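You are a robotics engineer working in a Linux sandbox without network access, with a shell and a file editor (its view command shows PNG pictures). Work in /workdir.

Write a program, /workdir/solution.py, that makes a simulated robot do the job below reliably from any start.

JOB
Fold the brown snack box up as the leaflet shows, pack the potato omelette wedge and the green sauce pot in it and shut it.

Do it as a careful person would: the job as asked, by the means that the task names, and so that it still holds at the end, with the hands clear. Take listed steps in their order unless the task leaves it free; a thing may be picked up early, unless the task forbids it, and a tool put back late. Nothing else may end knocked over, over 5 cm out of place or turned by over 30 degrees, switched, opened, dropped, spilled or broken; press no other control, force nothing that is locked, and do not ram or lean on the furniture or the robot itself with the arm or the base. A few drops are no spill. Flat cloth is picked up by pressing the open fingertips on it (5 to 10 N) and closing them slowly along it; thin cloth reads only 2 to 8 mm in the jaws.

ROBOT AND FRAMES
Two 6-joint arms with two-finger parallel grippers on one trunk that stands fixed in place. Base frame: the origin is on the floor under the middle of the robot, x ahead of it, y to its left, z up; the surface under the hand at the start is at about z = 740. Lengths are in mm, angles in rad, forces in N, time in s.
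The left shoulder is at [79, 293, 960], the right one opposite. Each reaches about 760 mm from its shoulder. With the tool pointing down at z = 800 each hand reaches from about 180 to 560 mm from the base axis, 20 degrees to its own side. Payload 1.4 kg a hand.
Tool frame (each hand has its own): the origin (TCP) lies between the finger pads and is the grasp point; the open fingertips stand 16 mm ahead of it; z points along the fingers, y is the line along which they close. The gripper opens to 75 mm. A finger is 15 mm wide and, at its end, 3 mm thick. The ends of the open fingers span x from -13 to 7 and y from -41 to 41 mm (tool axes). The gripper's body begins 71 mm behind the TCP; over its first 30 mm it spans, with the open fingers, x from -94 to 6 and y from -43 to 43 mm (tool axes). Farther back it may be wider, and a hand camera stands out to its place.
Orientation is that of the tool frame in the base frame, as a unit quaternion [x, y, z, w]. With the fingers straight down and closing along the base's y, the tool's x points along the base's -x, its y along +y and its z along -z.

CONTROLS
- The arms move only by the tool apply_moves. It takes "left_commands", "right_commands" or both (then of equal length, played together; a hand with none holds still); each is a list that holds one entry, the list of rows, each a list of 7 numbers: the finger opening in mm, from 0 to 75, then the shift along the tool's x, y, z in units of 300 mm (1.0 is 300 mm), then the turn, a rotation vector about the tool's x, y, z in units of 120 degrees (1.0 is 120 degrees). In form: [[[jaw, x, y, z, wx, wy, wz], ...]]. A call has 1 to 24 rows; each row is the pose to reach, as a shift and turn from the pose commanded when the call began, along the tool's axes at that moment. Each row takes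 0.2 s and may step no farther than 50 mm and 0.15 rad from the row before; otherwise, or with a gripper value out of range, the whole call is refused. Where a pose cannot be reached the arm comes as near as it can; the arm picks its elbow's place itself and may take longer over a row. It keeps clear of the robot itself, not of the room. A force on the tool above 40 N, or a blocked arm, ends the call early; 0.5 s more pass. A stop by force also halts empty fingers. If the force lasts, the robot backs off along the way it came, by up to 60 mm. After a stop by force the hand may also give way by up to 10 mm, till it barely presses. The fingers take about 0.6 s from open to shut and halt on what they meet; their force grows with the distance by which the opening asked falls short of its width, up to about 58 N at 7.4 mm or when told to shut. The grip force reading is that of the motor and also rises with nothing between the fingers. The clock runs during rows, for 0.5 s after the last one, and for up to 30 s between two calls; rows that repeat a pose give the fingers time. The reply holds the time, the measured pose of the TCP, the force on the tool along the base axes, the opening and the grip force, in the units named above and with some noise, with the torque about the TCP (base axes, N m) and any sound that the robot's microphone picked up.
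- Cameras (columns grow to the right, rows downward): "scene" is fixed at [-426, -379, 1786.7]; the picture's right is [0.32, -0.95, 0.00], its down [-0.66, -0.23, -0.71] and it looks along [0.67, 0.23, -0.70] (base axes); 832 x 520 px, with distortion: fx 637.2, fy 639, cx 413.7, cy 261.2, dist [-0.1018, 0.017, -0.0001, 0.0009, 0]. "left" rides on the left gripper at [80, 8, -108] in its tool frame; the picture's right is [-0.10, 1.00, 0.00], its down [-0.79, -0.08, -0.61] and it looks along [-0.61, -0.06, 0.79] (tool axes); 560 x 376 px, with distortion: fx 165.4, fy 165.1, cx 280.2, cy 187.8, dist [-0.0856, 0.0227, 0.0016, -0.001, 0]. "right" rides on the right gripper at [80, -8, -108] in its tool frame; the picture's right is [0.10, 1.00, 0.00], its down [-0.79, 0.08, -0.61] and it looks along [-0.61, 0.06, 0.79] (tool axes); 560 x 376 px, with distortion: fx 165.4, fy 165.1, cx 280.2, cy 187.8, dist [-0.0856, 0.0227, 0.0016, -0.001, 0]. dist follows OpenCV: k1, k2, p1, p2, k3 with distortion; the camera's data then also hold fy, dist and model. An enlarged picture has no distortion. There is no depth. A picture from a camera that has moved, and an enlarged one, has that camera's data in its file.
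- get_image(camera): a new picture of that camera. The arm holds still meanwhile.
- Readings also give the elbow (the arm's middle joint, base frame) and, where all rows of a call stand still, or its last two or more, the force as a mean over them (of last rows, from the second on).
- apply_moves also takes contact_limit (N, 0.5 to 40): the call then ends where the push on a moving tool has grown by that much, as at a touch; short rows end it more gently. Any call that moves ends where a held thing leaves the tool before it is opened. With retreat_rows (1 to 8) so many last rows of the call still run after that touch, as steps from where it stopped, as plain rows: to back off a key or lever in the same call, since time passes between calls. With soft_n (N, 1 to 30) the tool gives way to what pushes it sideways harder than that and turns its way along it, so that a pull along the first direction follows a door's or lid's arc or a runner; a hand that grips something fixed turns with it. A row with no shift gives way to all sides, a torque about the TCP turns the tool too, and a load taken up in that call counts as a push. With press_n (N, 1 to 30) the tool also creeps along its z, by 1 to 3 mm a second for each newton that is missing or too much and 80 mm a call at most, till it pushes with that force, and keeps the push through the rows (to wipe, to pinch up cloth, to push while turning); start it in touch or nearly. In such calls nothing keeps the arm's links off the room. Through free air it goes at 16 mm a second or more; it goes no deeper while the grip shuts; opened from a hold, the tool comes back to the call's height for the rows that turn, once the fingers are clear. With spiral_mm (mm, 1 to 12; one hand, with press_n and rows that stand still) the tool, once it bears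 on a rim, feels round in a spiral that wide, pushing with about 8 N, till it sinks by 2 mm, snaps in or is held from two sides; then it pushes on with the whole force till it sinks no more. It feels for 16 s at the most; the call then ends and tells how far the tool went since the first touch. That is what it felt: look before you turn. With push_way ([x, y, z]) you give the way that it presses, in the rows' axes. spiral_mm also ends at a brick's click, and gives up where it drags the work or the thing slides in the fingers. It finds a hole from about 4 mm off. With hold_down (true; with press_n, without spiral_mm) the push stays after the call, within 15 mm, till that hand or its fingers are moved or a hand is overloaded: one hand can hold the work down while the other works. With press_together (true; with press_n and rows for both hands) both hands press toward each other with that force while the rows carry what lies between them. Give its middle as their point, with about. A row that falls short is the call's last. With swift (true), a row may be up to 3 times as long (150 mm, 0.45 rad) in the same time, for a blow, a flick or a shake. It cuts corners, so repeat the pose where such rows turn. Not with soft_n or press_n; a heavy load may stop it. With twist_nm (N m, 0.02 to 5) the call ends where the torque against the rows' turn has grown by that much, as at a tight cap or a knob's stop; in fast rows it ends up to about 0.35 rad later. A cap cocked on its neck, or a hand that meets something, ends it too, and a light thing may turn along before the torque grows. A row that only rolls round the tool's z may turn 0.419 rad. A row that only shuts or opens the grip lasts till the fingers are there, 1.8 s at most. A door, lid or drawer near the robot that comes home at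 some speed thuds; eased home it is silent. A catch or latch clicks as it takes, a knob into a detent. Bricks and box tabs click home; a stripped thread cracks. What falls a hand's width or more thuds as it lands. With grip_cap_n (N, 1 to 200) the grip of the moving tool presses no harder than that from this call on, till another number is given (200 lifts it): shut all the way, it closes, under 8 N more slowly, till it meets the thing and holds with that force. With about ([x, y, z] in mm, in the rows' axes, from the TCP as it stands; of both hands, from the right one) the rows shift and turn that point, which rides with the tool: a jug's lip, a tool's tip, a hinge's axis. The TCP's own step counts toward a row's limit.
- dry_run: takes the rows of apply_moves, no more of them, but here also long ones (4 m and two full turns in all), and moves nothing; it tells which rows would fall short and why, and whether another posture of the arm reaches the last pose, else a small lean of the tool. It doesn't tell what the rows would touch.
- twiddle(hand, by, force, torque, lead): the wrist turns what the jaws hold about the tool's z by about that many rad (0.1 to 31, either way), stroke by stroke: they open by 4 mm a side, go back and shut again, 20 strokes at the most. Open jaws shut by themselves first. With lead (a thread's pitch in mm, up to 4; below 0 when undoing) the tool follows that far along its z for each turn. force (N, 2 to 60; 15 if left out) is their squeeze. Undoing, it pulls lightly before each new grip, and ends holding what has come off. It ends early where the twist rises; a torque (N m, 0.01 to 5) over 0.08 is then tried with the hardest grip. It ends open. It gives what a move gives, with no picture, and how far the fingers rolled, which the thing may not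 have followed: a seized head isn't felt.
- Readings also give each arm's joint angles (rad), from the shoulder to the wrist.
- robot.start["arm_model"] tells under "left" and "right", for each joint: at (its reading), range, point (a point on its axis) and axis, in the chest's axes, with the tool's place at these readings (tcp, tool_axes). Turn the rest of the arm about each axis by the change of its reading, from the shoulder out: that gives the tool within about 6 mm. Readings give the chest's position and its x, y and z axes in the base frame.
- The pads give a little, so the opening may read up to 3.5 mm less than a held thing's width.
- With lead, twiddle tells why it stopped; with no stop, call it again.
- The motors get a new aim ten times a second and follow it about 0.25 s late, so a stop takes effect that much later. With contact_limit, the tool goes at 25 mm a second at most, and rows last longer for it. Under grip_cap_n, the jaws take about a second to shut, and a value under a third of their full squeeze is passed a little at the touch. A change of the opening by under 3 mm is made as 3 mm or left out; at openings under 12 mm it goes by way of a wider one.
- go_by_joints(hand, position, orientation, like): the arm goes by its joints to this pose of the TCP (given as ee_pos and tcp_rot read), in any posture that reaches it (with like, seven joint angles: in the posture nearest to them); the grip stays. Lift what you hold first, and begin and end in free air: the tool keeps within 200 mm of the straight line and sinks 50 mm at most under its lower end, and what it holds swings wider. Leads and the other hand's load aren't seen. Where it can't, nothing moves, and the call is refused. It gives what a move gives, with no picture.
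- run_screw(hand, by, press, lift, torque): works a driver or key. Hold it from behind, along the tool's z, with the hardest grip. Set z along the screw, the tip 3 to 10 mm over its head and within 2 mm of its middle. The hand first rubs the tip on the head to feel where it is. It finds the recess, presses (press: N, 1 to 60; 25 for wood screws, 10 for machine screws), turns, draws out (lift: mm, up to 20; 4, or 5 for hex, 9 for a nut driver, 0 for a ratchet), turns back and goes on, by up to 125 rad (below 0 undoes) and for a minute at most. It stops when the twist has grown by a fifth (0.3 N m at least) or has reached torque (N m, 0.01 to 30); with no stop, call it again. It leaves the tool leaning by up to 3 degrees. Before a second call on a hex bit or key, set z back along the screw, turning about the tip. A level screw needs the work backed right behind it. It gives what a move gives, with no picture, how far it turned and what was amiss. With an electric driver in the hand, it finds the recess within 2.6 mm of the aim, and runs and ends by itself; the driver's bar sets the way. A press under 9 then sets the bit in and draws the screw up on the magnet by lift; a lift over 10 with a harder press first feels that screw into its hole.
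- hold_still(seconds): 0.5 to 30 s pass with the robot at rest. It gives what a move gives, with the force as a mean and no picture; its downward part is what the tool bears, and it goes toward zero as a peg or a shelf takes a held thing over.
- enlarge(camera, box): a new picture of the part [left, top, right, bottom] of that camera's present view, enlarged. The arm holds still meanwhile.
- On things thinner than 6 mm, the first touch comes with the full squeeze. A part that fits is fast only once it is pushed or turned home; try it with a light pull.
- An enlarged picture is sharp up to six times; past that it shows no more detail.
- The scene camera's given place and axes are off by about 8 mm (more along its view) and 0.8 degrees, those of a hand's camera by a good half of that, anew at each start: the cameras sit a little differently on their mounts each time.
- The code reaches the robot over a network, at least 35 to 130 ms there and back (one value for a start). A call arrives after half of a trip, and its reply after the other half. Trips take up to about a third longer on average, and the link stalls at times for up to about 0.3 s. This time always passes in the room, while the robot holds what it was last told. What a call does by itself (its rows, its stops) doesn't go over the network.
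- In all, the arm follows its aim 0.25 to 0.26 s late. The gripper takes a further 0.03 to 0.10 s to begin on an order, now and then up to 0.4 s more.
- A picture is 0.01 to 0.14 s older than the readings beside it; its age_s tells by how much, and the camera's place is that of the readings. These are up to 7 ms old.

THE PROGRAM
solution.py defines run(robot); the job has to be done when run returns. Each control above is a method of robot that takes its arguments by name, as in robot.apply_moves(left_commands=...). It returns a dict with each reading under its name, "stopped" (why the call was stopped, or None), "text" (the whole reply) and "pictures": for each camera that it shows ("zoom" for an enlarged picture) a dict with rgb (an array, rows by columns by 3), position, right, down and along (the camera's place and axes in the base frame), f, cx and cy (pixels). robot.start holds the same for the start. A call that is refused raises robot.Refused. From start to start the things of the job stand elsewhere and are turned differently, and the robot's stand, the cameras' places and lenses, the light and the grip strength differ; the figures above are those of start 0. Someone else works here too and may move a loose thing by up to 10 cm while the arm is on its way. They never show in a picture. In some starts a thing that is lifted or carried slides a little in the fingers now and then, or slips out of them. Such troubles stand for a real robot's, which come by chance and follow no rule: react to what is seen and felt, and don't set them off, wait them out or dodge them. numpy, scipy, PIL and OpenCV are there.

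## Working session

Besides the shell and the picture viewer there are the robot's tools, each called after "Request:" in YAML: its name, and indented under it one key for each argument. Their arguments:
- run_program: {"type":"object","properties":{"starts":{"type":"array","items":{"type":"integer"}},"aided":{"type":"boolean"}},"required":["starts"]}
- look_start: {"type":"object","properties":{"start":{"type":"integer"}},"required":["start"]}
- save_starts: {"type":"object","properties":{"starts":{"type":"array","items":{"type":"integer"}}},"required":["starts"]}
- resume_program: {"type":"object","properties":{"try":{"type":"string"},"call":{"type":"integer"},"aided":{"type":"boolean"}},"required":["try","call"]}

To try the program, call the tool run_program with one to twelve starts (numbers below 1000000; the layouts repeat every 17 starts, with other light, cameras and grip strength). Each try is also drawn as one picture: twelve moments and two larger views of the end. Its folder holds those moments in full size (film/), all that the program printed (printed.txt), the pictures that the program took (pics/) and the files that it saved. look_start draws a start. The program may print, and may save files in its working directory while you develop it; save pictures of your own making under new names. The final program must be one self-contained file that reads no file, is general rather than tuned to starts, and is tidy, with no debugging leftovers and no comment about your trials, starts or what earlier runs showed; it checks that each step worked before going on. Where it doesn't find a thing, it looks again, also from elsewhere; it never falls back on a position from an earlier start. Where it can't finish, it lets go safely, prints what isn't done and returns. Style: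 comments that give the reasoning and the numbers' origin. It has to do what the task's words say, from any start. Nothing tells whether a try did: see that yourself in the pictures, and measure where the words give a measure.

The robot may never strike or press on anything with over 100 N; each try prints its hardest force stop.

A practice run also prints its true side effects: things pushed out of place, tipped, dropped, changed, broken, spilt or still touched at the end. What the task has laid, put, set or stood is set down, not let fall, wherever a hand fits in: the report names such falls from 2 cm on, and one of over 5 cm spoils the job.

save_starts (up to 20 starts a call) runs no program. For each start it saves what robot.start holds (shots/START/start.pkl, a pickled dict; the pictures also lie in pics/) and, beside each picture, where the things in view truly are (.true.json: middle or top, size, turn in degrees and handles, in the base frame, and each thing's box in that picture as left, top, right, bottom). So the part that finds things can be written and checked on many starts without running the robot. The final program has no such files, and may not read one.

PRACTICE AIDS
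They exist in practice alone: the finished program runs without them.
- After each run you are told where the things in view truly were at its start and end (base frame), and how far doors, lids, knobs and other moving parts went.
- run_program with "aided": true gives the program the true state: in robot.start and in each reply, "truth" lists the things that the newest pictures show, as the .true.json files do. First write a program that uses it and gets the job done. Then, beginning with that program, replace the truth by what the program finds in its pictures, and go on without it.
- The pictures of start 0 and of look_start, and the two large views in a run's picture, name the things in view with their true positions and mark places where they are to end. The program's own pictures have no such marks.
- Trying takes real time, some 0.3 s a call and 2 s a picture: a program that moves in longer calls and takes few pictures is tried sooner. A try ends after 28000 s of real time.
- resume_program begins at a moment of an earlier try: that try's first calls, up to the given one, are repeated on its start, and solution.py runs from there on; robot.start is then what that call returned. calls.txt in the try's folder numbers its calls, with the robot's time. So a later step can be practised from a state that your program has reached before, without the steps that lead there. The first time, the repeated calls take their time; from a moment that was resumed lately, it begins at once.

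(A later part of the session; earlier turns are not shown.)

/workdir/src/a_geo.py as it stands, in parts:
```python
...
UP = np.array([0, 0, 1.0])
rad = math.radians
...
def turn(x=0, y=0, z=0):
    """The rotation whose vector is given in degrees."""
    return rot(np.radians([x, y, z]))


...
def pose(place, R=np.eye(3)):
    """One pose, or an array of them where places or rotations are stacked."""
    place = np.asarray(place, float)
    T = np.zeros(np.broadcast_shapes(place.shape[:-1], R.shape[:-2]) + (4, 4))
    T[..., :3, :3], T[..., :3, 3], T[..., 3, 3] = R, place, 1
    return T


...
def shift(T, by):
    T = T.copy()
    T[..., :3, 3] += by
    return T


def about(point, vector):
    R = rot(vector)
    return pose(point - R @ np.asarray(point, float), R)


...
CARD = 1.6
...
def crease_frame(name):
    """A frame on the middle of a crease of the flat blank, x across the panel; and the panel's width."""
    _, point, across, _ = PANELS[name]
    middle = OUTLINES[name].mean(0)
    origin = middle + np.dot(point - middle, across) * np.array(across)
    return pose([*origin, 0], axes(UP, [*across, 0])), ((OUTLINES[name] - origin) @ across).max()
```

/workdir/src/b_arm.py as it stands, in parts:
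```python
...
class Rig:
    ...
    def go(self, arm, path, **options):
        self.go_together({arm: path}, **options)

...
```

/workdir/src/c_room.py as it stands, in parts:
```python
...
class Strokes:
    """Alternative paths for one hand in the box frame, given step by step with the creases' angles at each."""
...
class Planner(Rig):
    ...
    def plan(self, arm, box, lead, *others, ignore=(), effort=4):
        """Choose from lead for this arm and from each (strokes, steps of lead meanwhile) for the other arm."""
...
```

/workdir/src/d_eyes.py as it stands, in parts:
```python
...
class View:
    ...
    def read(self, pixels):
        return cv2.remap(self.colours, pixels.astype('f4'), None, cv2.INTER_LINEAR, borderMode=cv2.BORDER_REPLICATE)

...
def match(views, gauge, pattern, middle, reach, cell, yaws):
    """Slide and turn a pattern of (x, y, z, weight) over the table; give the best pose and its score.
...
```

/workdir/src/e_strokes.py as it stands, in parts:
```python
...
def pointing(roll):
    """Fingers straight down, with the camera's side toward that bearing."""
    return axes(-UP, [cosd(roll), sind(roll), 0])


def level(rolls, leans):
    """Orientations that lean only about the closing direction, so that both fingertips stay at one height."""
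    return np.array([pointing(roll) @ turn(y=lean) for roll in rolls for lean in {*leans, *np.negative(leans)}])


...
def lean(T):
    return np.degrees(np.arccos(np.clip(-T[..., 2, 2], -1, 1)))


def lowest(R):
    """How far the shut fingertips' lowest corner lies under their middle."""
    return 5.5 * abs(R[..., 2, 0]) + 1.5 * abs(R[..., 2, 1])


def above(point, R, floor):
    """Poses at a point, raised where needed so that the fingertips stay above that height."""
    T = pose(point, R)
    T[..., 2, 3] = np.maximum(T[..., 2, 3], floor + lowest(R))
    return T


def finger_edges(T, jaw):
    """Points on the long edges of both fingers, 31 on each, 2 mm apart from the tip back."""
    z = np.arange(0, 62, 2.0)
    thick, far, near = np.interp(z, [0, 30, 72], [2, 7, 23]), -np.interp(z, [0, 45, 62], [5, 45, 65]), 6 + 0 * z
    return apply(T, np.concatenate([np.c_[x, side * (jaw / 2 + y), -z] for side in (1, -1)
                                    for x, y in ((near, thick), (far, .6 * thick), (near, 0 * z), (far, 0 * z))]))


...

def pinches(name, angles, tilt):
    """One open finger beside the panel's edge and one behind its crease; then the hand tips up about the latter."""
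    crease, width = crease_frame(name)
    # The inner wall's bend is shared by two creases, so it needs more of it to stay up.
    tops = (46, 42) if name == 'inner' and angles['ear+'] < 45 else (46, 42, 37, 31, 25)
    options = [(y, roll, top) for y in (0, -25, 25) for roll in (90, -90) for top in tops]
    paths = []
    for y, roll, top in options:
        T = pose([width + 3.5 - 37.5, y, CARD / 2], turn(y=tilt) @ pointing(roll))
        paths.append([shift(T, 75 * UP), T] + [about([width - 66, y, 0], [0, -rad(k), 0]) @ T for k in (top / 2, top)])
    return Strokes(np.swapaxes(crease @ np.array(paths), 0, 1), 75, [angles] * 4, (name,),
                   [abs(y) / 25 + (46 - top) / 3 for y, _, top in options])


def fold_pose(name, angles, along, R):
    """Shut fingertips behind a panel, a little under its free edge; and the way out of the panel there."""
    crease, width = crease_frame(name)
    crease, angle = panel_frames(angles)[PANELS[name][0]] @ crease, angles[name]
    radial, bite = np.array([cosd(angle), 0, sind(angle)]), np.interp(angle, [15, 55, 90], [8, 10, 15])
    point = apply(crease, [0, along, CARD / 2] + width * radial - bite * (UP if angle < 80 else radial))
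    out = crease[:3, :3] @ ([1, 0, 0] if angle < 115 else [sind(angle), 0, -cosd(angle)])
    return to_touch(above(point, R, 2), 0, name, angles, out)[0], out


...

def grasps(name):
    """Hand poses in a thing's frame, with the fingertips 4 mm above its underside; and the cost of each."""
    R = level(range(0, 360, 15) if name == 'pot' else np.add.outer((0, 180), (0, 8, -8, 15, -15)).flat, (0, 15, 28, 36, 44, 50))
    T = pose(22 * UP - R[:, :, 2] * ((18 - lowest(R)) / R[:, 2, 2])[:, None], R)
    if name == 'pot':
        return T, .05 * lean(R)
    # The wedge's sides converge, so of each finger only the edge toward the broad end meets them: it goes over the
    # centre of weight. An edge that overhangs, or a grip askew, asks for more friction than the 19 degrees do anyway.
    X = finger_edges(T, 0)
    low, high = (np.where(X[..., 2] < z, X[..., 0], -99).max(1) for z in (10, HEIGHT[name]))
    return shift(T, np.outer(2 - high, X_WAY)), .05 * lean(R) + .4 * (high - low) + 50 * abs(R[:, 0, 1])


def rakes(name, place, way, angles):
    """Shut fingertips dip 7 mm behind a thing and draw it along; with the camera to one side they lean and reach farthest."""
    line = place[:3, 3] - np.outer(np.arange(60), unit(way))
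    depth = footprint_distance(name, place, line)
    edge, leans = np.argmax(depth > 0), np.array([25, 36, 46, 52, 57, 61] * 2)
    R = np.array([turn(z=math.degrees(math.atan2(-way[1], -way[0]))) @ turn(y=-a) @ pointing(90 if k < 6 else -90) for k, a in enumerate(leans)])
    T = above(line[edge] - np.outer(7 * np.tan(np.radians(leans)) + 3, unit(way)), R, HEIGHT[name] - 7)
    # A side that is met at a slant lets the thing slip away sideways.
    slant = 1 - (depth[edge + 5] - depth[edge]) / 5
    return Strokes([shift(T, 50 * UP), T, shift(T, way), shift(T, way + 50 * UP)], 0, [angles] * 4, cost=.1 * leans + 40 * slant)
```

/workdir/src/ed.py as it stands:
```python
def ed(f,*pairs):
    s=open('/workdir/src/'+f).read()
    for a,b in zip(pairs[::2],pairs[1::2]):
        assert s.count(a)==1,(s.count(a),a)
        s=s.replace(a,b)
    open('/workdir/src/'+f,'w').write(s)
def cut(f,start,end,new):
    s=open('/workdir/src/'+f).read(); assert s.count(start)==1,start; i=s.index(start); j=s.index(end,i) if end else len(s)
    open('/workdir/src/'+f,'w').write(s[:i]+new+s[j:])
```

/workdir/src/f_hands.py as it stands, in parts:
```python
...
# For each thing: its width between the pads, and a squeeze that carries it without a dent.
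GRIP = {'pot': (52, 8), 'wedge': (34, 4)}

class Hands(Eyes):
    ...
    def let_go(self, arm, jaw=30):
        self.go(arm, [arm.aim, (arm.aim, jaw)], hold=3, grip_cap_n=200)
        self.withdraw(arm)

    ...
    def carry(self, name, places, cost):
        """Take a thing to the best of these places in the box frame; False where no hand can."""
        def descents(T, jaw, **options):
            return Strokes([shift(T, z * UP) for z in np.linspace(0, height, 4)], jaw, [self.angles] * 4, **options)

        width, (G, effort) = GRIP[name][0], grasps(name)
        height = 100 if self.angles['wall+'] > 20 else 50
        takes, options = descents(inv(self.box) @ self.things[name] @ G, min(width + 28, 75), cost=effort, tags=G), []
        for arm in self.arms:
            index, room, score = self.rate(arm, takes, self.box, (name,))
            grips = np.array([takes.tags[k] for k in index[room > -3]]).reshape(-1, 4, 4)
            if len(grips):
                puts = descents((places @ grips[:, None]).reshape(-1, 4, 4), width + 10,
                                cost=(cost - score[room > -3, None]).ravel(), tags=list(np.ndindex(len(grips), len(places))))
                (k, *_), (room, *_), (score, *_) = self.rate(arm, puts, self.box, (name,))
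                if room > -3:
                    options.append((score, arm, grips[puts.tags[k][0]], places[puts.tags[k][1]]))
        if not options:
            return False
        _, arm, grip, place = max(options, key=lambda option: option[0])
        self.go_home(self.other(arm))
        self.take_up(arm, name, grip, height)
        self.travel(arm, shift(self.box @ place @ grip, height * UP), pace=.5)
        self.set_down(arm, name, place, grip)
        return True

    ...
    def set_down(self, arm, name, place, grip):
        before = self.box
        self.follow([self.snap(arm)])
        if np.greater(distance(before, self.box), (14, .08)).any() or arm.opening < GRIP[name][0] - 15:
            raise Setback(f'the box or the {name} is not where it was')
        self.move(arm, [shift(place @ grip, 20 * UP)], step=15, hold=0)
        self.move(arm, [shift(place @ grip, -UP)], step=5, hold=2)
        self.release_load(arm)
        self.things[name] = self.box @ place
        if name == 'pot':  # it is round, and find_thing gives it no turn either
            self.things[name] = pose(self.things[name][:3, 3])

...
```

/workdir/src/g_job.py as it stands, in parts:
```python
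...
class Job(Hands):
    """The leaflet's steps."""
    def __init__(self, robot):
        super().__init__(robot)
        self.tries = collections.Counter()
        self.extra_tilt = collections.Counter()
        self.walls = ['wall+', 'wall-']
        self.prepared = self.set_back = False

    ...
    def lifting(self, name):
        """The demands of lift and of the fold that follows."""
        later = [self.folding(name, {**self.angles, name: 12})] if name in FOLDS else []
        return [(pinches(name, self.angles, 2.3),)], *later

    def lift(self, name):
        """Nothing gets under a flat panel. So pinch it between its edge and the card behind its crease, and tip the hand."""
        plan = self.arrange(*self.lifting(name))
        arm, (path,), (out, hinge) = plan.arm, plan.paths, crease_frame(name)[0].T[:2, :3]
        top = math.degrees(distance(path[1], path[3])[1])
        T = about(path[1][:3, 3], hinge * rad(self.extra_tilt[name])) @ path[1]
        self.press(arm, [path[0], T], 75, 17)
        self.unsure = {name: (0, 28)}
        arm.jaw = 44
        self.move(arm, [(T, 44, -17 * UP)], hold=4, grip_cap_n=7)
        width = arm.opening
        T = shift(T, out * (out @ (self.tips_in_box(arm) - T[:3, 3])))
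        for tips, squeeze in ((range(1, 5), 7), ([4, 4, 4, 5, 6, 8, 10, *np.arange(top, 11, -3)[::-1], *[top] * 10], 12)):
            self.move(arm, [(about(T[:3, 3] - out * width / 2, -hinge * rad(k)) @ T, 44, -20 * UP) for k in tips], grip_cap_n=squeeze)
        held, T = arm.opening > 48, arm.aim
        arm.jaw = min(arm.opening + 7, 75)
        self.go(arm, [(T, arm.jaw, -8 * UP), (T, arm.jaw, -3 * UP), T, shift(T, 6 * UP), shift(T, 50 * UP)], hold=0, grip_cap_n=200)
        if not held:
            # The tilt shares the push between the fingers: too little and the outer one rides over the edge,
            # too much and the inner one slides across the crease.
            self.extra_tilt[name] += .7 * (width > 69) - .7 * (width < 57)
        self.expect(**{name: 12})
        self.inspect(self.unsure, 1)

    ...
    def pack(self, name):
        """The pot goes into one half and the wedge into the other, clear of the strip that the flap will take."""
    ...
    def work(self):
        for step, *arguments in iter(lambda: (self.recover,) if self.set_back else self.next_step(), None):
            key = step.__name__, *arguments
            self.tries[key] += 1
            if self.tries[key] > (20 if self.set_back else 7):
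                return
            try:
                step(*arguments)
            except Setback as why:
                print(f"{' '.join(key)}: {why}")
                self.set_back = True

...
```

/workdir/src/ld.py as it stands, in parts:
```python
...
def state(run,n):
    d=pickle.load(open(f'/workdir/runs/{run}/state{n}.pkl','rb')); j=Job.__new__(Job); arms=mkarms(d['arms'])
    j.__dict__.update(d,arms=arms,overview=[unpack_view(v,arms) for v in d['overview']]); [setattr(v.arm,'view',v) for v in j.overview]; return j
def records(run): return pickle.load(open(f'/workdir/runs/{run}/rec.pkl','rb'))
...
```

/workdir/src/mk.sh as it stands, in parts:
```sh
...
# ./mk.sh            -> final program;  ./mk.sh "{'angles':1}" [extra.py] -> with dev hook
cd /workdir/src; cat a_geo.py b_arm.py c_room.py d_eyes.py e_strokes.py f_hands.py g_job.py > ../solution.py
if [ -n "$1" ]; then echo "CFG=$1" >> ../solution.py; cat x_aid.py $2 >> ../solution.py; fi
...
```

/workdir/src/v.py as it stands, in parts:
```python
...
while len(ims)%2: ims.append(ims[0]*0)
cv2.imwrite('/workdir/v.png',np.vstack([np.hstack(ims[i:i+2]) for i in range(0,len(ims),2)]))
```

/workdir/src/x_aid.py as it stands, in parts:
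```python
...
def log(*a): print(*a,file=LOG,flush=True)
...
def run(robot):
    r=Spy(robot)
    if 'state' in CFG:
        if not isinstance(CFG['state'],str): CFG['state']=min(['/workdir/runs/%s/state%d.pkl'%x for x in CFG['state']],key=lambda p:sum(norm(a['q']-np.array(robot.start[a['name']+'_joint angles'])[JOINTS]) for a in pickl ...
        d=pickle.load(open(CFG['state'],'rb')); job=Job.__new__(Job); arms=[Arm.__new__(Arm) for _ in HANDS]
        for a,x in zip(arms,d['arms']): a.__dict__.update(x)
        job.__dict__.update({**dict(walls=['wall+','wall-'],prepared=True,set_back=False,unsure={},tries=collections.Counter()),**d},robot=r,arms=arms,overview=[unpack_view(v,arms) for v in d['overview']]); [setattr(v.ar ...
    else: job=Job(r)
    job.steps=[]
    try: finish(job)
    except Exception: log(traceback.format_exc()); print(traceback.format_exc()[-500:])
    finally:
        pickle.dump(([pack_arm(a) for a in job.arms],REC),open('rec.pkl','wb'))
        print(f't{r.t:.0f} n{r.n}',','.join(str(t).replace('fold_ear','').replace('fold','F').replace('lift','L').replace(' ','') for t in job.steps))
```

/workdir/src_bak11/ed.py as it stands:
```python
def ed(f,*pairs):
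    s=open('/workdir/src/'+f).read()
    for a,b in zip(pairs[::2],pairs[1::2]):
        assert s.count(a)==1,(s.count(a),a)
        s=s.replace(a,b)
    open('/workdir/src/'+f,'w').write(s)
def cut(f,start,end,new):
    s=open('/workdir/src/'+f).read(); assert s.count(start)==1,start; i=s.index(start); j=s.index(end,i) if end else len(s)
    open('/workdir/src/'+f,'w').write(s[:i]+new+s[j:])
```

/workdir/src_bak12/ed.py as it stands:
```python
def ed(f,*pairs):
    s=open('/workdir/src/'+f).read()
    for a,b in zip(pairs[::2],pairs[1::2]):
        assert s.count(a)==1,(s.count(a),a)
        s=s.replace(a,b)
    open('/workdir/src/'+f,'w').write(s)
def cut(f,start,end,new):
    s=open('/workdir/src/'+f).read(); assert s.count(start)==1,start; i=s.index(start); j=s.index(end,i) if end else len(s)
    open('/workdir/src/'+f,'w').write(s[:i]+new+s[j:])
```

```bash
cd /workdir/src; cat > t.py <<'E'
from ld import *
ims=[]
for run,ns in (('38',(444,471,479)),('20',(517,544,551)),('24',(420,448)),('19',(372,))):
    armd,R=records('062_start'+run)
    for n in ns:
        r=[r for r in R if r['n']==n and r['views']]
        if not r: print('none',run,n); continue
        v=r[0]['views'][0]; im=cv2.imdecode(v['png'],1)[...,::-1][100:330,160:400].copy(); im=cv2.resize(im,None,fx=1.6,fy=1.6,interpolation=cv2.INTER_CUBIC); cv2.putText(im,f'{run}:{n}',(5,20),0,.6,(0,0,255),2); ims.append(im)
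while len(ims)%3: ims.append(ims[0]*0)
cv2.imwrite('/workdir/v.png',np.vstack([np.hstack(ims[i:i+3]) for i in range(0,len(ims),3)]))
class Stop(Exception): pass
def tu(s,arm,name,grip,h):
    X=finger_edges(grip,0); m=X[:,2]<24; 
    print('   ',arm.name,'close',grip[:3,1].round(2).tolist(),'z',grip[:3,2].round(2).tolist(),'cam',grip[:3,0].round(2).tolist(),'tip',grip[:3,3],'contact',X[m][X[m][:,0].argmax()]); raise Stop
Job.take_up=tu; Job.go_home=lambda s,a:None; Job.park=lambda *a:print(' park')
for run in '19 20 38 24 18 26 28 31 49'.split():
    for l in open(f'/workdir/runs/062_start{run}/log.txt'):
        if l.startswith('==') and 'pack wedge' in l:
            n=int(l.split()[1]); j=state('062_start'+run,n); print(run,n,end='')
            try: j.pack('wedge'); print()
            except Stop: pass
E
OMP_NUM_THREADS=1 python t.py
```

```text
19 366    left close [0.0, -1.0, 0.0] z [-0.77, 0.0, -0.64] cam [0.64, 0.0, -0.77] tip [-24.8   0.    8.2] contact [ 2.  -7.  22.9]
19 396    left close [0.0, -1.0, 0.0] z [-0.77, 0.0, -0.64] cam [0.64, 0.0, -0.77] tip [-24.8   0.    8.2] contact [ 2.  -7.  22.9]
20 513    left close [0.0, -1.0, 0.0] z [-0.69, 0.0, -0.72] cam [0.72, 0.0, -0.69] tip [-21.8   0.    7.8] contact [ 2.  -6.7 23.8]
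20 540    left close [0.0, -1.0, 0.0] z [-0.69, 0.0, -0.72] cam [0.72, 0.0, -0.69] tip [-21.8   0.    7.8] contact [ 2.  -6.7 23.8]
38 440    left close [0.0, -1.0, 0.0] z [-0.47, 0.0, -0.88] cam [0.88, 0.0, -0.47] tip [-13.6   0.    6.6] contact [ 2.  -5.7 23.2]
38 467    left close [0.0, -1.0, 0.0] z [-0.47, 0.0, -0.88] cam [0.88, 0.0, -0.47] tip [-13.6   0.    6.6] contact [ 2.  -5.7 23.2]
38 500
24 416    left close [0.0, 1.0, 0.0] z [0.47, -0.0, -0.88] cam [-0.88, 0.0, -0.47] tip [-5.6 -0.   6.6] contact [ 2.   2.2 21.9]
24 444    left close [0.0, 1.0, 0.0] z [0.47, -0.0, -0.88] cam [-0.88, 0.0, -0.47] tip [-5.6 -0.   6.6] contact [ 2.   2.2 21.9]
18 401    right close [0.0, 1.0, 0.0] z [0.59, -0.0, -0.81] cam [-0.81, 0.0, -0.59] tip [-3.4 -0.   7.2] contact [ 2.   2.2 23.5]
26 350    right close [0.0, -1.0, 0.0] z [-0.69, 0.0, -0.72] cam [0.72, 0.0, -0.69] tip [-21.8   0.    7.8] contact [ 2.  -6.7 23.8]
28 400    right close [0.14, 0.99, 0.0] z [0.46, -0.07, -0.88] cam [-0.87, 0.12, -0.47] tip [-5.8 -1.1  6.6] contact [ 2.  -0.  21.9]
31 370    right close [-0.26, 0.97, 0.0] z [0.74, 0.2, -0.64] cam [-0.62, -0.17, -0.77] tip [-1.4  4.3  8.2] contact [ 2.   3.9 12. ]
49 337    left close [0.0, -1.0, 0.0] z [-0.47, 0.0, -0.88] cam [0.88, 0.0, -0.47] tip [-13.6   0.    6.6] contact [ 2.  -5.7 23.2]
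```

View /workdir/v.png

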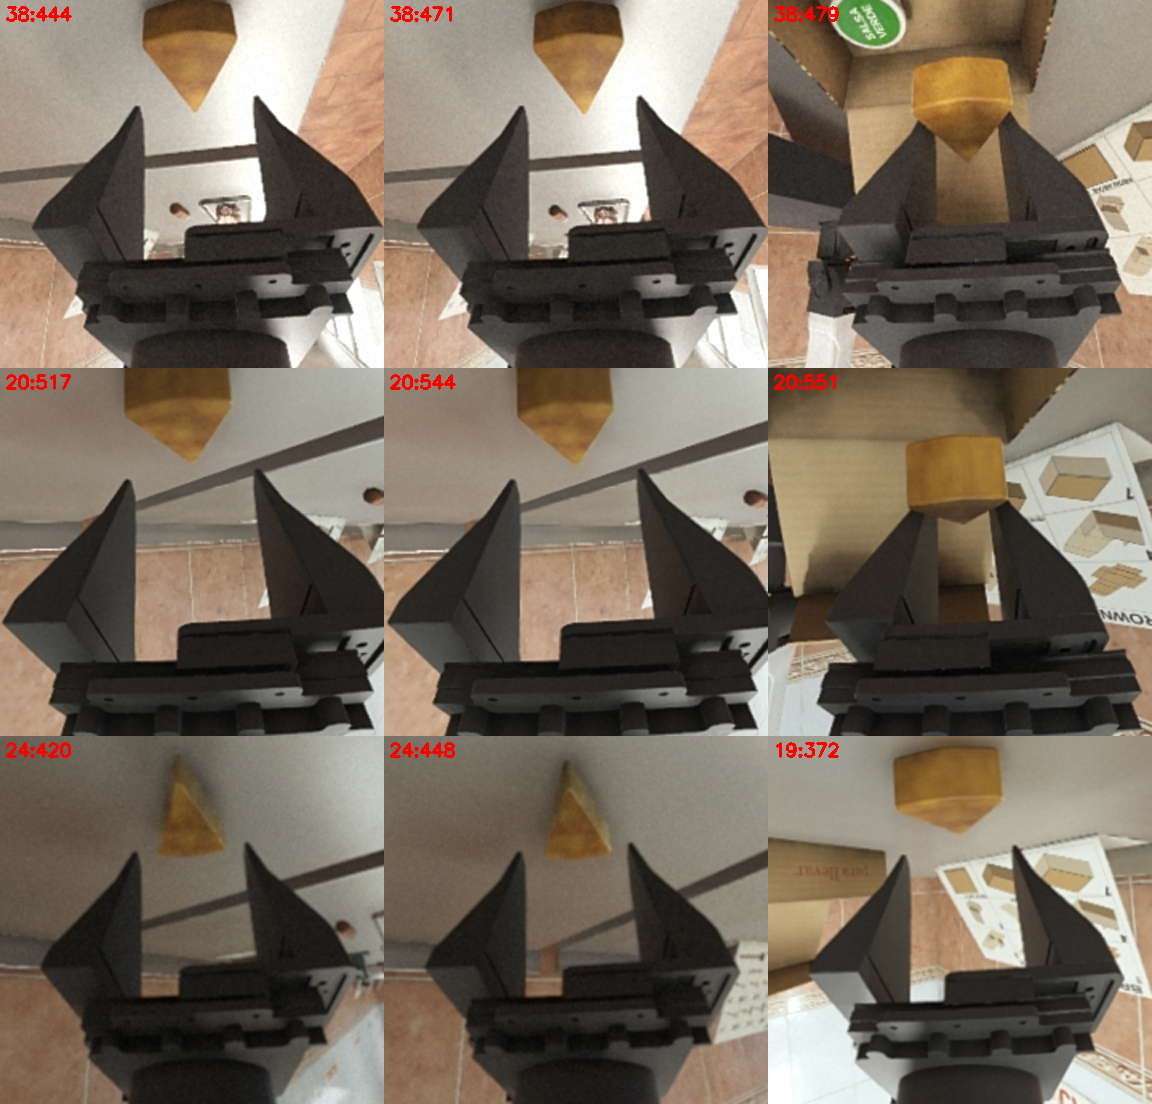

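```bash
cd /workdir; for s in 20 38; do echo "--- $s"; awk '/^== .*fold_ear/{p=0} /^== .*prepare/{p=1} p' runs/062_start$s/log.txt | grep -E 'take_up|set_down|release|!|(wedge|pot) 0.*|let_go' | grep -vE 'jaw (62|75|42|60)' | sed 's/  */ /g; s/\. / /g; s/\.]/]/g; s/\[ /[/g; s/ | .*//; s/(array(//; s/; the comm.*//; s/stopped in //; s/take_up/T/; s/set_down/S/; s/release_load/R/; s/ hand): the held thing left the tool//; s/wedge 0... \[[^]]*\]/w/; s/pot 0... \[[^]]*\]/p/' | uniq -f1 | tr '\n' ';' | cut -c1-2300; echo; done
```

```text
--- 20
 20 p [393., 93., 754]), 102); 20 w [563., -10., 752]), 91); 60 p [393., 93., 754]), 102); 60 w [563., -10., 752]), 91); 62 p [393., 93., 754]), 102); 67 T l [-102 128 1] err [-3 -0 -3] jaw 51; 68 T l [-99 129 17] err [0 0 -3] jaw 51; 69 T l [-100 128 51] err [-1 -0 -3] jaw 51; 73 S l [-166 282 23] err [-1 -0 -1] jaw 51; 74 S l [-165 281 2] err [-1 -1 -1] jaw 51; 75 R l [-165 281 1] err [-1 -1 -2] jaw 61; 76 R l [-166 282 100] err [-1 -0 -3] jaw 61; 110 w [563., -10., 752]), 91); 115 T l [92 223 11] err [3 1 4] jaw 28; ! 116 row 8 (left; 117 let_go l [93 223 27] err [1 -0 2] jaw 29; 135 p [495., 227., 752]), -123); 135 w [557., 10., 752]), 97); 142 T l [66 226 10] err [1 1 3] jaw 32; ! 143 row 5 (left; 144 let_go l [70 226 25] err [2 1 3] jaw 36; 162 p [495., 227., 752]), -123); 162 w [548., 23., 752]), 98); 169 T l [47 223 6] err [-1 1 -2] jaw 37; ! 170 row 4 (left; 171 let_go l [47 224 20] err [-1 1 0] jaw 43; 189 p [495., 227., 752]), -123); 189 w [548., 28., 752]), 100); 196 T l [37 229 5] err [-2 0 -2] jaw 36; ! 197 row 6 (left; 216 p [495., 227., 752]), -123); 216 w [537., 45., 752]), 93); 223 T l [20 226 6] err [-0 -0 -1] jaw 32; ! 224 row 6 (left; 225 let_go l [23 227 26] err [3 3 5] jaw 38; 243 p [495., 227., 752]), -123); 243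 w [533., 60., 752]), 100); 250 T l [3 229 5] err [-1 -0 -2] jaw 32; ! 251 row 6 (left; 252 let_go l [9 231 26] err [5 1 6] jaw 40; 270 p [495., 227., 752]), -123); 270 w [534., 73., 752]), 97); 277 T l [-9 236 8] err [-1 -0 0] jaw 30; 278 T l [-11 235 17] err [-3 -2 -6] jaw 30; 279 T l [-10 236 100] err [-2 -1 -7] jaw 30; 282 S l [-59 374 24] err [-3 -3 -3] jaw 30; 283 S l [-57 374 8] err [-1 -3 2] jaw 30; 284 R l [-56 376 9] err [0 -1 2] jaw 41; 285 R l [-56 377 103] err [-0 -1 -4] jaw 41; 291 let_go r [78 -37 37] err [1 0 0] jaw 30; 311 let_go r [77 -36 37] err [-1 1 -0] jaw 30;

--- 38
 20 p [416., 73., 752]), 107); 20 w [595., -5., 752]), -109); 61 p [416., 73., 752]), 107); 61 w [595., -5., 752]), -109); ! 67 row 14 (right hand): the force on the tool passed its limit at 40 N (the readings are from after the stop); 86 w [595., -5., 752]), -109); 86 p [416., 73., 752]), 107); 149 T l [-233 227 4] err [-2 -2 -0] jaw 52; 150 T l [-231 228 18] err [0 -2 -2] jaw 52; 151 T l [-232 227 51] err [-1 -2 -3] jaw 52; 155 S l [-249 418 24] err [-2 -0 -0] jaw 52; 156 S l [-248 418 4] err [-1 -0 1] jaw 52; 161 w [595., -5., 752]), -109); 163 wedge 0.24 None [595., -5., 752]), -109); 166 T r [-61 326 9] err [-1 1 2] jaw 33; 167 T r [-62 320 15] err [-2 -5 -9] jaw 29; ! 168 row 3 (right; 169 let_go r [-60 324 54] err [0 -1 -1] jaw 16; 187 w [589., -9., 752]), -119); 187 p [547., 209., 752]), -28); 189 w [589., -9., 752]), -119); 191 wedge 0.23 None [589., -9., 752]), -119); 194 T r [-63 316 7] err [1 -2 -1] jaw 34; 195 T r [-65 313 15] err [-1 -4 -9] jaw 33; 196 T r [-65 313 48] err [-1 -4 -10] jaw 33; 199 S r [-245 370 26] err [-1 -2 -1] jaw 33; 200 S r [-246 375 15] err [-2 3 8] jaw 30; 201 R r [-245 371 7] err [-1 -1 -0] jaw 41; 202 R r [-244 371 105] err [0 -1 -2] jaw 41; 207 let_go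 r [-82 -38 37] err [-1 0 0] jaw 30;
```

```bash
cd /workdir/src; python - <<'E'
from ed import *
cut('e_strokes.py','def grasps(','def rakes(','''def grasps(name):
    """Hand poses in a thing's frame, with the fingertips 4 mm above its underside; and the cost of each.

    Between its converging sides the wedge would be squeezed out like a pip. So one pad lies on a side and
    the other on the opposite corner: both then push along one line.
    """
    lines = [((0, 0, 0), roll, 0) for roll in range(0, 360, 15)] if name == 'pot' else [
        ((16.4, -2.6 * side, 0), 19 * side + roll + skew, abs(skew)) for side in (1, -1) for roll in (0, 180) for skew in (0, 7, -7)]
    poses, costs = [], []
    for middle, roll, cost in lines:
        R, along = level([roll], (0, 15, 28, 36, 44, 50)), pointing(roll)[:, 0]
        T = above([0, 0, 0], R, 4)
        # The pads' middle, at the height of the pot's rim or of the wedge's upper half, goes on that line.
        X = finger_edges(T, 0)
        there = np.ma.masked_where(abs(X[..., 2] - (21 if name == 'pot' else 16)) > 3, X @ along)
        poses.append(shift(T, middle - np.outer(there.min(1) + there.max(1), along) / 2))
        costs.append(cost + .05 * lean(R))
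    return np.concatenate(poses), np.concatenate(costs)


''')
ed('f_hands.py',"'wedge': (34, 4)","'wedge': (45, 4)",
'''        self.go(arm, [arm.aim, (arm.aim, jaw)], hold=3, grip_cap_n=200)
''','''        self.go(arm, [arm.aim], hold=0)
        self.go(arm, [(arm.aim, jaw)], hold=3, grip_cap_n=200)
''')
E
cat > t.py <<'E'
from ld import *
for n in GRIP:
    G,c=grasps(n); print(n,len(G)); 
    for T in G[:11]: print('  ',T[:3,3],T[:3,2].round(2).tolist(),T[:3,0].round(2).tolist())
E
python t.py; sed -i "s/4:34 if/4:45 if/" dry.py; cd ..; awk '/^== .*lift inner/{p=1} p' runs/062_start44/log.txt | grep -v ' see ' | sed 's/  */ /g; s/\. / /g; s/\.]/]/g; s/\[ /[/g; s/ t0]/]/; s/ | true.*//' | cut -c1-110 | head -36
```

```text
pot 264
   [8.4 0.  4. ] [0.0, 0.0, -1.0] [1.0, 0.0, 0.0]
   [43.5  0.   7.2] [0.59, 0.0, -0.81] [0.81, 0.0, 0.59]
   [-4.   0.   6.6] [-0.47, 0.0, -0.88] [0.88, 0.0, -0.47]
   [-6.8  0.   7.2] [-0.59, 0.0, -0.81] [0.81, 0.0, -0.59]
   [4.7 0.  7.8] [0.69, 0.0, -0.72] [0.72, 0.0, 0.69]
   [-12.4   0.    8.2] [-0.77, 0.0, -0.64] [0.64, 0.0, -0.77]
   [15.6  0.   5.4] [0.26, 0.0, -0.97] [0.97, 0.0, 0.26]
   [1.1 0.  5.4] [-0.26, 0.0, -0.97] [0.97, 0.0, -0.26]
   [6.1 0.  8.2] [0.77, 0.0, -0.64] [0.64, 0.0, 0.77]
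   [-10.3   0.    7.8] [-0.69, 0.0, -0.72] [0.72, 0.0, -0.69]
   [28.2  0.   6.6] [0.47, 0.0, -0.88] [0.88, 0.0, 0.47]
wedge 132
   [21.8 -0.7  4. ] [0.0, 0.0, -1.0] [0.95, 0.33, 0.0]
   [55.9 11.   7.2] [0.56, 0.19, -0.81] [0.76, 0.26, 0.59]
   [13.3 -3.7  6.6] [-0.44, -0.15, -0.88] [0.83, 0.29, -0.47]
   [11.4 -4.3  7.2] [-0.56, -0.19, -0.81] [0.76, 0.26, -0.59]
   [15.6 -2.9  7.8] [0.66, 0.23, -0.72] [0.68, 0.23, 0.69]
   [ 7.9 -5.5  8.2] [-0.72, -0.25, -0.64] [0.61, 0.21, -0.77]
   [27.5  1.2  5.4] [0.24, 0.08, -0.97] [0.91, 0.31, 0.26]
   [17.1 -2.4  5.4] [-0.24, -0.08, -0.97] [0.91, 0.31, -0.26]
   [16.4 -2.6  8.2] [0.72, 0.25, -0.64] [0.61, 0.21, 0.77]
   [ 9.4 -5.   7.8] [-0.66, -0.23, -0.72] [0.68, 0.23, -0.69]
   [35.1  3.8  6.6] [0.44, 0.15, -0.88] [0.83, 0.29, 0.47]
== 91 t198 lift inner | wall+=94 ear+=-24
 plan right room 9 cpu 0 z[0 -0 -1]x[1 0 -0]
 94 press r [-29 153 -3] err [-4 -1 -3] jaw 75 | [428 -143 -30]
 95 lift r [-28 163 -4] err [-3 9 -5] jaw 44 | [427 -144 -30]
 96 lift r [-29 162 -5] err [-4 -1 -7] jaw 43 | [427 -144 -30]
 98 lift r [-32 153 7] err [-7 -3 -10] jaw 44 | [427 -144 -30]
 99 lift r [-23 157 66] err [2 1 -1] jaw 51 | [426 -146 -30]
== 103 t233 lift inner | wall+=95 ear+=-24 inner=1
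 plan right room 11 cpu 0 z[0 -0 -1]x[1 0 -0]
 108 press r [-30 152 -3] err [-5 -2 -4] jaw 74 | [426 -146 -30]
 109 lift r [-29 157 -4] err [-4 3 -5] jaw 60 | [426 -147 -30]
 110 lift r [-30 148 -5] err [-5 -9 -7] jaw 43 | [426 -146 -30]
 112 lift r [-33 139 7] err [-8 -9 -15] jaw 42 | [426 -147 -30]
 113 lift r [-24 148 73] err [1 -0 0] jaw 49 | [426 -147 -29]
== 117 t280 lift inner | wall+=94 ear+=-24
 plan right room 13 cpu 0 z[0 -0 -1]x[1 0 -0]
 122 press r [-28 150 -3] err [-3 -4 -4] jaw 75 | [426 -147 -29]
 123 lift r [-28 159 -4] err [-3 5 -5] jaw 45 | [425 -148 -29]
 124 lift r [-29 156 -5] err [-4 -2 -7] jaw 44 | [425 -148 -29]
 126 lift r [-31 148 6] err [-6 -5 -10] jaw 43 | [425 -148 -29]
 127 lift r [-23 153 66] err [2 0 -0] jaw 50 | [422 -151 -29]
== 131 t325 lift inner | wall+=94 wall-=1 ear+=-24
 plan right room 13 cpu 0 z[0 -0 -1]x[1 0 -0]
 136 press r [-28 150 -3] err [-3 -4 -4] jaw 75 | [422 -151 -29]
 137 lift r [-27 157 -4] err [-2 3 -5] jaw 55 | [422 -152 -29]
 138 lift r [-28 152 -5] err [-3 -6 -7] jaw 46 | [422 -151 -29]
 140 lift r [-30 143 7] err [-5 -8 -12] jaw 45 | [422 -152 -29]
 141 lift r [-23 151 69] err [2 0 -0] jaw 52 | [419 -154 -29]
== 146 t375 lift inner | wall+=94 wall-=1 ear+=-24
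 plan right room 12 cpu 0 z[0 -0 -1]x[1 0 -0]
 152 press r [-28 151 -4] err [-3 -4 -5] jaw 75 | [419 -154 -29]
 153 lift r [-28 153 -4] err [-3 -2 -5] jaw 68 | [419 -155 -29]
 154 lift r [-29 142 -4] err [-4 -10 -7] jaw 48 | [419 -154 -29]
 156 lift r [-31 131 8] err [-6 -11 -18] jaw 43 | [419 -154 -29]
 157 lift r [-24 141 75] err [1 -1 -0] jaw 50 | [419 -155 -29]
== 162 t426 lift inner | wall+=94 wall-=1 ear+=-24 ear-=-1
```

```bash
cd /workdir/src; python - <<'E'
from ed import *
cut('e_strokes.py','    poses, costs = [], []\n    for middle','def rakes(','''    poses, costs = [], []
    for middle, roll, cost in lines:
        # The pads' middle, 3 mm off the tool's axis, crosses that line at the pot's rim or halfway up the wedge.
        R, height = level([roll], (0, 15, 28, 36, 44, 50)), 22 if name == 'pot' else 14
        spot = middle + height * UP + 3 * R[:, :, 0]
        poses.append(pose(spot - R[:, :, 2] * ((spot[:, 2] - 4 - lowest(R)) / R[:, 2, 2])[:, None], R))
        costs.append(cost + .05 * lean(R))
    return np.concatenate(poses), np.concatenate(costs)


''')
E
cat > lifts.py <<'E'
import re,glob,sys
for f in sorted(sum([glob.glob(f'/workdir/runs/{r}_*/log.txt') for r in sys.argv[1:]],[])):
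    L=open(f).read().split('\n== '); out=[]
    for a,b in zip(L,L[1:]):
        m=re.match(r'\d+ t\d+ lift (\S+)',a)
        if not m: continue
        n=m[1]; J=re.findall(r' lift (\w) \[.*?\] err \[(.*?)\] jaw (\d+)',a)
        if len(J)<3: out.append(n[-2:]+'!'); continue
        T=dict(re.findall(r'(\S+)=(-?\d+)',b.split('\n')[0].split('true')[1])); ang=int(T.get(n,0))+(int(T.get('top',0)) if n=='inner' else 0)
        out.append(f"{n[-2:]}{J[0][0].upper()}{J[0][2]},{J[1][2]},{J[-2][2]}>{ang}")
    print(f.split('/')[-2][-2:],*out)
E
python lifts.py 060 062
```

```text
34 l+R70,70,46>0 l+R67,67,42>4 l+R64,64,58>14 erL67,67,44>11 l-R70,70,43>2 l-R57,57,57>17 apR62,62,43>6 apR62,62,51>19
36 l-! l-R65,65,63>8 erR67,65,62>15 l+R67,67,44>7 apR70,70,44>11
39 l-R65,65,43>8 erL73,73,45>3 erL61,61,59>18 l+R71,71,43>12 apR70,67,44>12
40 l-R63,63,58>14 erL73,73,46>0 erL63,63,59>17 l+R70,70,43>4 l+R67,65,59>14 apR61,61,45>3 apR67,67,51>16
42 l+R63,61,45>5 l+R61,61,58>18 erR64,64,62>16 l-R67,65,44>5 l-R69,69,58>22 apR67,67,46>12
46 l-R64,64,45>10 erR64,64,56>16 l+R71,71,44>4 l+R61,61,59>14 apR64,64,44>10
47 l+R71,71,44>0 l+R67,67,44>2 l+R67,67,57>14 erR67,67,59>19 l-R67,67,43>7 l-R65,65,58>17 apR72,68,44>12
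50 l-R70,70,46>4 l-R56,56,55>11 erL68,68,44>0 erL68,68,58>15 l+R70,70,43>4 l+R62,62,57>17 apR66,66,44>7 apR67,64,51>19
18 l+R71,70,43>5 l+R64,64,57>13 erR66,63,60>18 l-R70,67,43>4 l-R62,62,59>19 apR68,68,43>5 apR68,65,51>18
19 l-R63,63,61>8 erR67,67,59>15 l+R66,66,45>8 apR70,70,43>12
20 l+R70,68,44>10 er! er! er! er! er! er! erR63,63,62>16 l-R68,68,45>10 apR72,69,44>12
24 l+R64,64,43>4 l+R67,67,58>17 erR67,67,45>0 erR64,64,62>15 l-R65,65,45>5 l-R64,64,58>13 apR68,68,44>5 apR65,65,45>6 apR66,66,51>20
26 l+R67,67,44>10 erR71,71,46>0 erR57,53,53>12 l-R68,68,44>7 apR67,67,45>11
28 l+R68,68,44>2 l+R51,44,43>2 l+R73,73,44>4 l+R67,63,59>17 erR66,66,44>0 erR58,58,57>16 l-R64,64,45>6 l-R68,68,57>17 apR66,66,46>8
31 l+R68,68,43>9 erR68,68,44>0 erR67,67,44>1 erR64,64,58>21 l-R65,65,44>8 apR69,69,44>10
38 l-! l-R66,66,57>17 erR67,67,43>0 erR58,58,56>17 l+! l+R66,66,43>2 l+R70,68,56>17 apR68,68,43>10
44 l+R66,66,42>7 erR44,43,44>0 erR60,43,42>0 erR45,44,43>0 erR55,46,45>0 erR68,48,43>0 erR67,48,44>0 erR70,49,44>0
49 l+R67,67,45>12 erL68,68,60>15 l-R70,69,59>16 apR68,63,44>12
```

```bash
cd /workdir; for f in runs/06[02]_*/log.txt; do echo -n "${f:14:2} "; awk '/^== /{p=($4=="lift" && $5=="inner")} p && /plan /{gsub(/\[ +/,"["); printf "%s%s ", substr($2,1,1), $4; c=$0; sub(/.*x\[/,"",c); split(c,a," "); printf "cam%s ", a[1]} p && / press /{gsub(/\[ +/,"["); printf "x%s| ", $4}' $f | cut -c1-110; echo; done | grep -v '^$'; grep -A8 '^== 276\|^== 91 ' runs/062_start44/log.txt | grep see | cut -c1-120
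```

```text
34 l7 cam-1. x[-25.| 
36 r13 cam-1. x[-26.| 
39 l13 cam-1. x[-27.| l13 cam-1. x[-28.| 
40 l9 cam-1. x[-27.| l8 cam-1. x[-27.| 
42 r9 cam-1. x[-26.| 
46 r13 cam-1. x[1.| 
47 r9 cam1. x[-28.| 
50 l13 cam-1. x[-27.| l13 cam-1. x[-27.| 
18 r12 cam1. x[-2.| 
19 r13 cam-1. x[-26.| 
20 r13 cam1. x[-28.| 
24 r7 cam-1. x[-26.| r7 cam-1. x[-26.| 
26 r9 cam-1. x[-27.| r8 cam-1. x[-27.| 
28 r13 cam1. x[-4.| r13 cam1. x[-5.| 
31 r8 cam-1. x[-27.| r10 cam1. x[-31.| r8 cam1. x[-29.| 
38 r13 cam-1. x[0.| r13 cam-1. x[-1.| 
44 r9 cam1. x[-29.| r11 cam1. x[-30.| r13 cam1. x[-28.| r13 cam1. x[-28.| r12 cam1. x[-28.| r12 cam1. x[-29.| r12
49 l8 cam-1. x[-27.| 
  93 see [] 1 175/183 [ 409.5 -143.2  -29.9] [428 -143 -30 t0]  
  103 see ['inner'] 1 237/258 [ 409.6 -146.   -29.6] [426 -146 -30 t0]  
```

```bash
cd /workdir/src; python - <<'E'
from ed import *
cut('e_strokes.py','def pinches(','def fold_pose(','''def pinches(name, angles, missed):
    """One open finger beside the panel's edge and one behind its crease; then the hand tips up about the latter.

    It begins tilted by 2.3 degrees, which shares the push between the fingers. Where it has missed twice, it goes elsewhere.
    """
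    crease, width = crease_frame(name)
    # The inner wall's bend is shared by two creases, so it needs more of it to stay up.
    tops = (46, 42) if name == 'inner' and angles['ear+'] < 45 else (46, 42, 37, 31, 25)
    # Its tabs stand out by 2 mm from 27 to 62 off the middle, and the fingertip must not straddle a tab's corner.
    spots = ((0, 0), (-44, 2), (44, 2)) if name == 'inner' else ((0, 0), (-25, 0), (25, 0))
    paths, costs, tags = [], [], []
    for (y, tab), roll, top in itertools.product(spots, (90, -90), tops):
        T = pose([width + tab + 3.5 - 37.5, y, CARD / 2], turn(y=2.3) @ pointing(roll))
        paths.append([shift(T, 75 * UP), T] + [about([width - 66, y, 0], [0, -rad(k), 0]) @ T for k in (top / 2, top)])
        costs.append(abs(y) / 25 + (46 - top) / 3 + 12 * (missed.count((name, y, roll)) // 2)
                     + 4 * (sum(tag[::2] == (name, roll) for tag in missed) // 2))
        tags.append((name, y, roll))
    return Strokes(np.swapaxes(crease @ np.array(paths), 0, 1), 75, [angles] * 4, (name,), costs, tags)


''')
ed('g_job.py',"pinches(name, self.angles, 2.3)","pinches(name, self.angles, self.missed)",
"        self.extra_tilt = collections.Counter()\n","        self.missed, self.extra_tilt = [], collections.Counter()  # the pinches that have slipped, and what they taught\n",
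"        T = about(path[1][:3, 3], hinge * rad(self.extra_tilt[name])) @ path[1]\n","        posture = arm.name, name, plan.tag[2]\n        T = about(path[1][:3, 3], hinge * rad(self.extra_tilt[posture])) @ path[1]\n",
"            self.extra_tilt[name] += .7 * (width > 69) - .7 * (width < 57)\n","            self.extra_tilt[posture] += .7 * (width > 69) - .7 * (width < 57)\n            self.missed.append(plan.tag)\n",
"> (20 if self.set_back else 7)","> (20 if self.set_back else 12 if step == self.lift else 7)")
E
sed -i "s/dict(walls=\['wall+','wall-'\],/dict(missed=[],walls=['wall+','wall-'],/" x_aid.py
cd ..; awk '/^== .*raise_lid/{n++} n==1' runs/062_start18/log.txt | sed 's/  */ /g; s/\. / /g; s/\.]/]/g; s/\[ /[/g; s/ t0]/]/; s/ | true.*//' | cut -c1-150 | head -24; echo; awk '/^== .*pack pot/{n++} n==1' runs/062_start49/log.txt | sed 's/  */ /g; s/\. / /g; s/\.]/]/g; s/\[ /[/g; s/ t0]/]/; s/ | true.*//' | cut -c1-120 | tail -8
```

```text
== 314 t769 raise_lid | wall+=92 wall-=91 ear+=90 ear-=90 front=91 top=88 inner=92 flap=132
 318 see [] 1 137/179 [397.6 -47.2 -19 ] [409 -46 -19] {'flap': '131/103'} 
 319 grip_wall l [-83 -7 34] err [-3 3 -3] jaw 1 | wall-=91 [406 -46 -19]
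 320 tow l [-92 7 34] err [-3 3 -3] jaw 1 | [401 -31 -20]
 321 let_go l [-83 -7 34] err [-3 3 -3] jaw 30 | [401 -31 -20]
 322 withdraw l [-81 -8 116] err [-1 2 -1] jaw 30 | [401 -31 -20]
 323 see [] 1 144/173 [390.1 -32 -20.1] [401 -31 -20] {'flap': '131/103'} 
 plan left room 3 cpu 22 z[0 0 -1]x[-1 0 0] z[0.3 -0.6 -0.7]x[1 0.2 0.2] z[0 0.6 -0.8]x[-0 -0.8 -0.6] z[-0.5 0.3 -0.8]x[-0.9 -0.2 0.5]
 325 see [] 1 180/203 [390.7 -33.3 -20.3] [401 -31 -20] 
 326 grip_wall l [-21 58 34] err [-1 -1 -3] jaw 6 | inner=90 [401 -33 -20]
 327 raise_lid l [-21 59 33] err [-1 -0 -4] jaw 6 | [401 -33 -20]
 329 see [] 1 166/176 [390.2 -33.2 -20.3] [401 -33 -20] 
 330 lift_lid r [-4 -232 26] err [-4 -0 -3] jaw 2 | flap=107 [401 -33 -20]
 331 lift_lid r [-2 -210 98] err [-2 -1 -1] jaw 2 | back=19 lid=5 flap=96 [401 -33 -20 t1]
 332 lift_lid r [15 -200 120] err [2 -1 0] jaw 30 | back=15 flap=99 [401 -33 -20]
 336 see ['back', 'lid', 'flap'] 2 298/399 [391.7 -33.6 -20.3] [401 -33 -20] {'lid': '10/5'} 
 338 see [] 1 98/160 [391.2 -32.3 -20.3] [401 -33 -20] {'lid': '10/5'} 
 340 push_lid r [0 -142 128] err [0 -6 -2] jaw 0 | back=34 lid=40 [406 -25 -19]
 341 push_lid r [-1 -189 139] err [-1 -2 -1] jaw 0 | [406 -25 -19]
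 345 see ['back', 'lid', 'flap'] 2 206/371 [394.7 -30.5 -20.1] [406 -25 -19] {'back': '41/34', 'lid': '55/40', 'flap': '128/99'} 
 RECOVER
 346 let_go l [-24 56 35] err [-2 1 -2] jaw 22 | top=88 inner=91 [405 -26 -19]
 347 withdraw l [-53 62 109] err [-1 1 -2] jaw 22 | [405 -26 -19]
 348 let_go r [64 -194 175] err [-1 -3 -2] jaw 16 | [405 -26 -19]

 311 take_up r [338 -4 8] err [-0 0 0] jaw 52 | [285 -31 -7]
 312 take_up r [335 -6 15] err [-3 -2 -8] jaw 52 | [285 -31 -7]
 313 take_up r [336 -6 98] err [-2 -2 -9] jaw 52 | [285 -31 -7]
 315 see [] 1 13/30 [294.7 -27.6 -7.1] [285 -31 -7] 
 316 set_down r [106 171 26] err [-3 -1 -1] jaw 52 | [285 -31 -7]
 317 set_down r [106 171 7] err [-3 -1 1] jaw 52 | [285 -31 -7]
 318 release_load r [106 171 7] err [-3 -1 1] jaw 62 | [285 -31 -7]
 319 release_load r [109 171 103] err [0 -1 -3] jaw 62 | [285 -31 -7]
```

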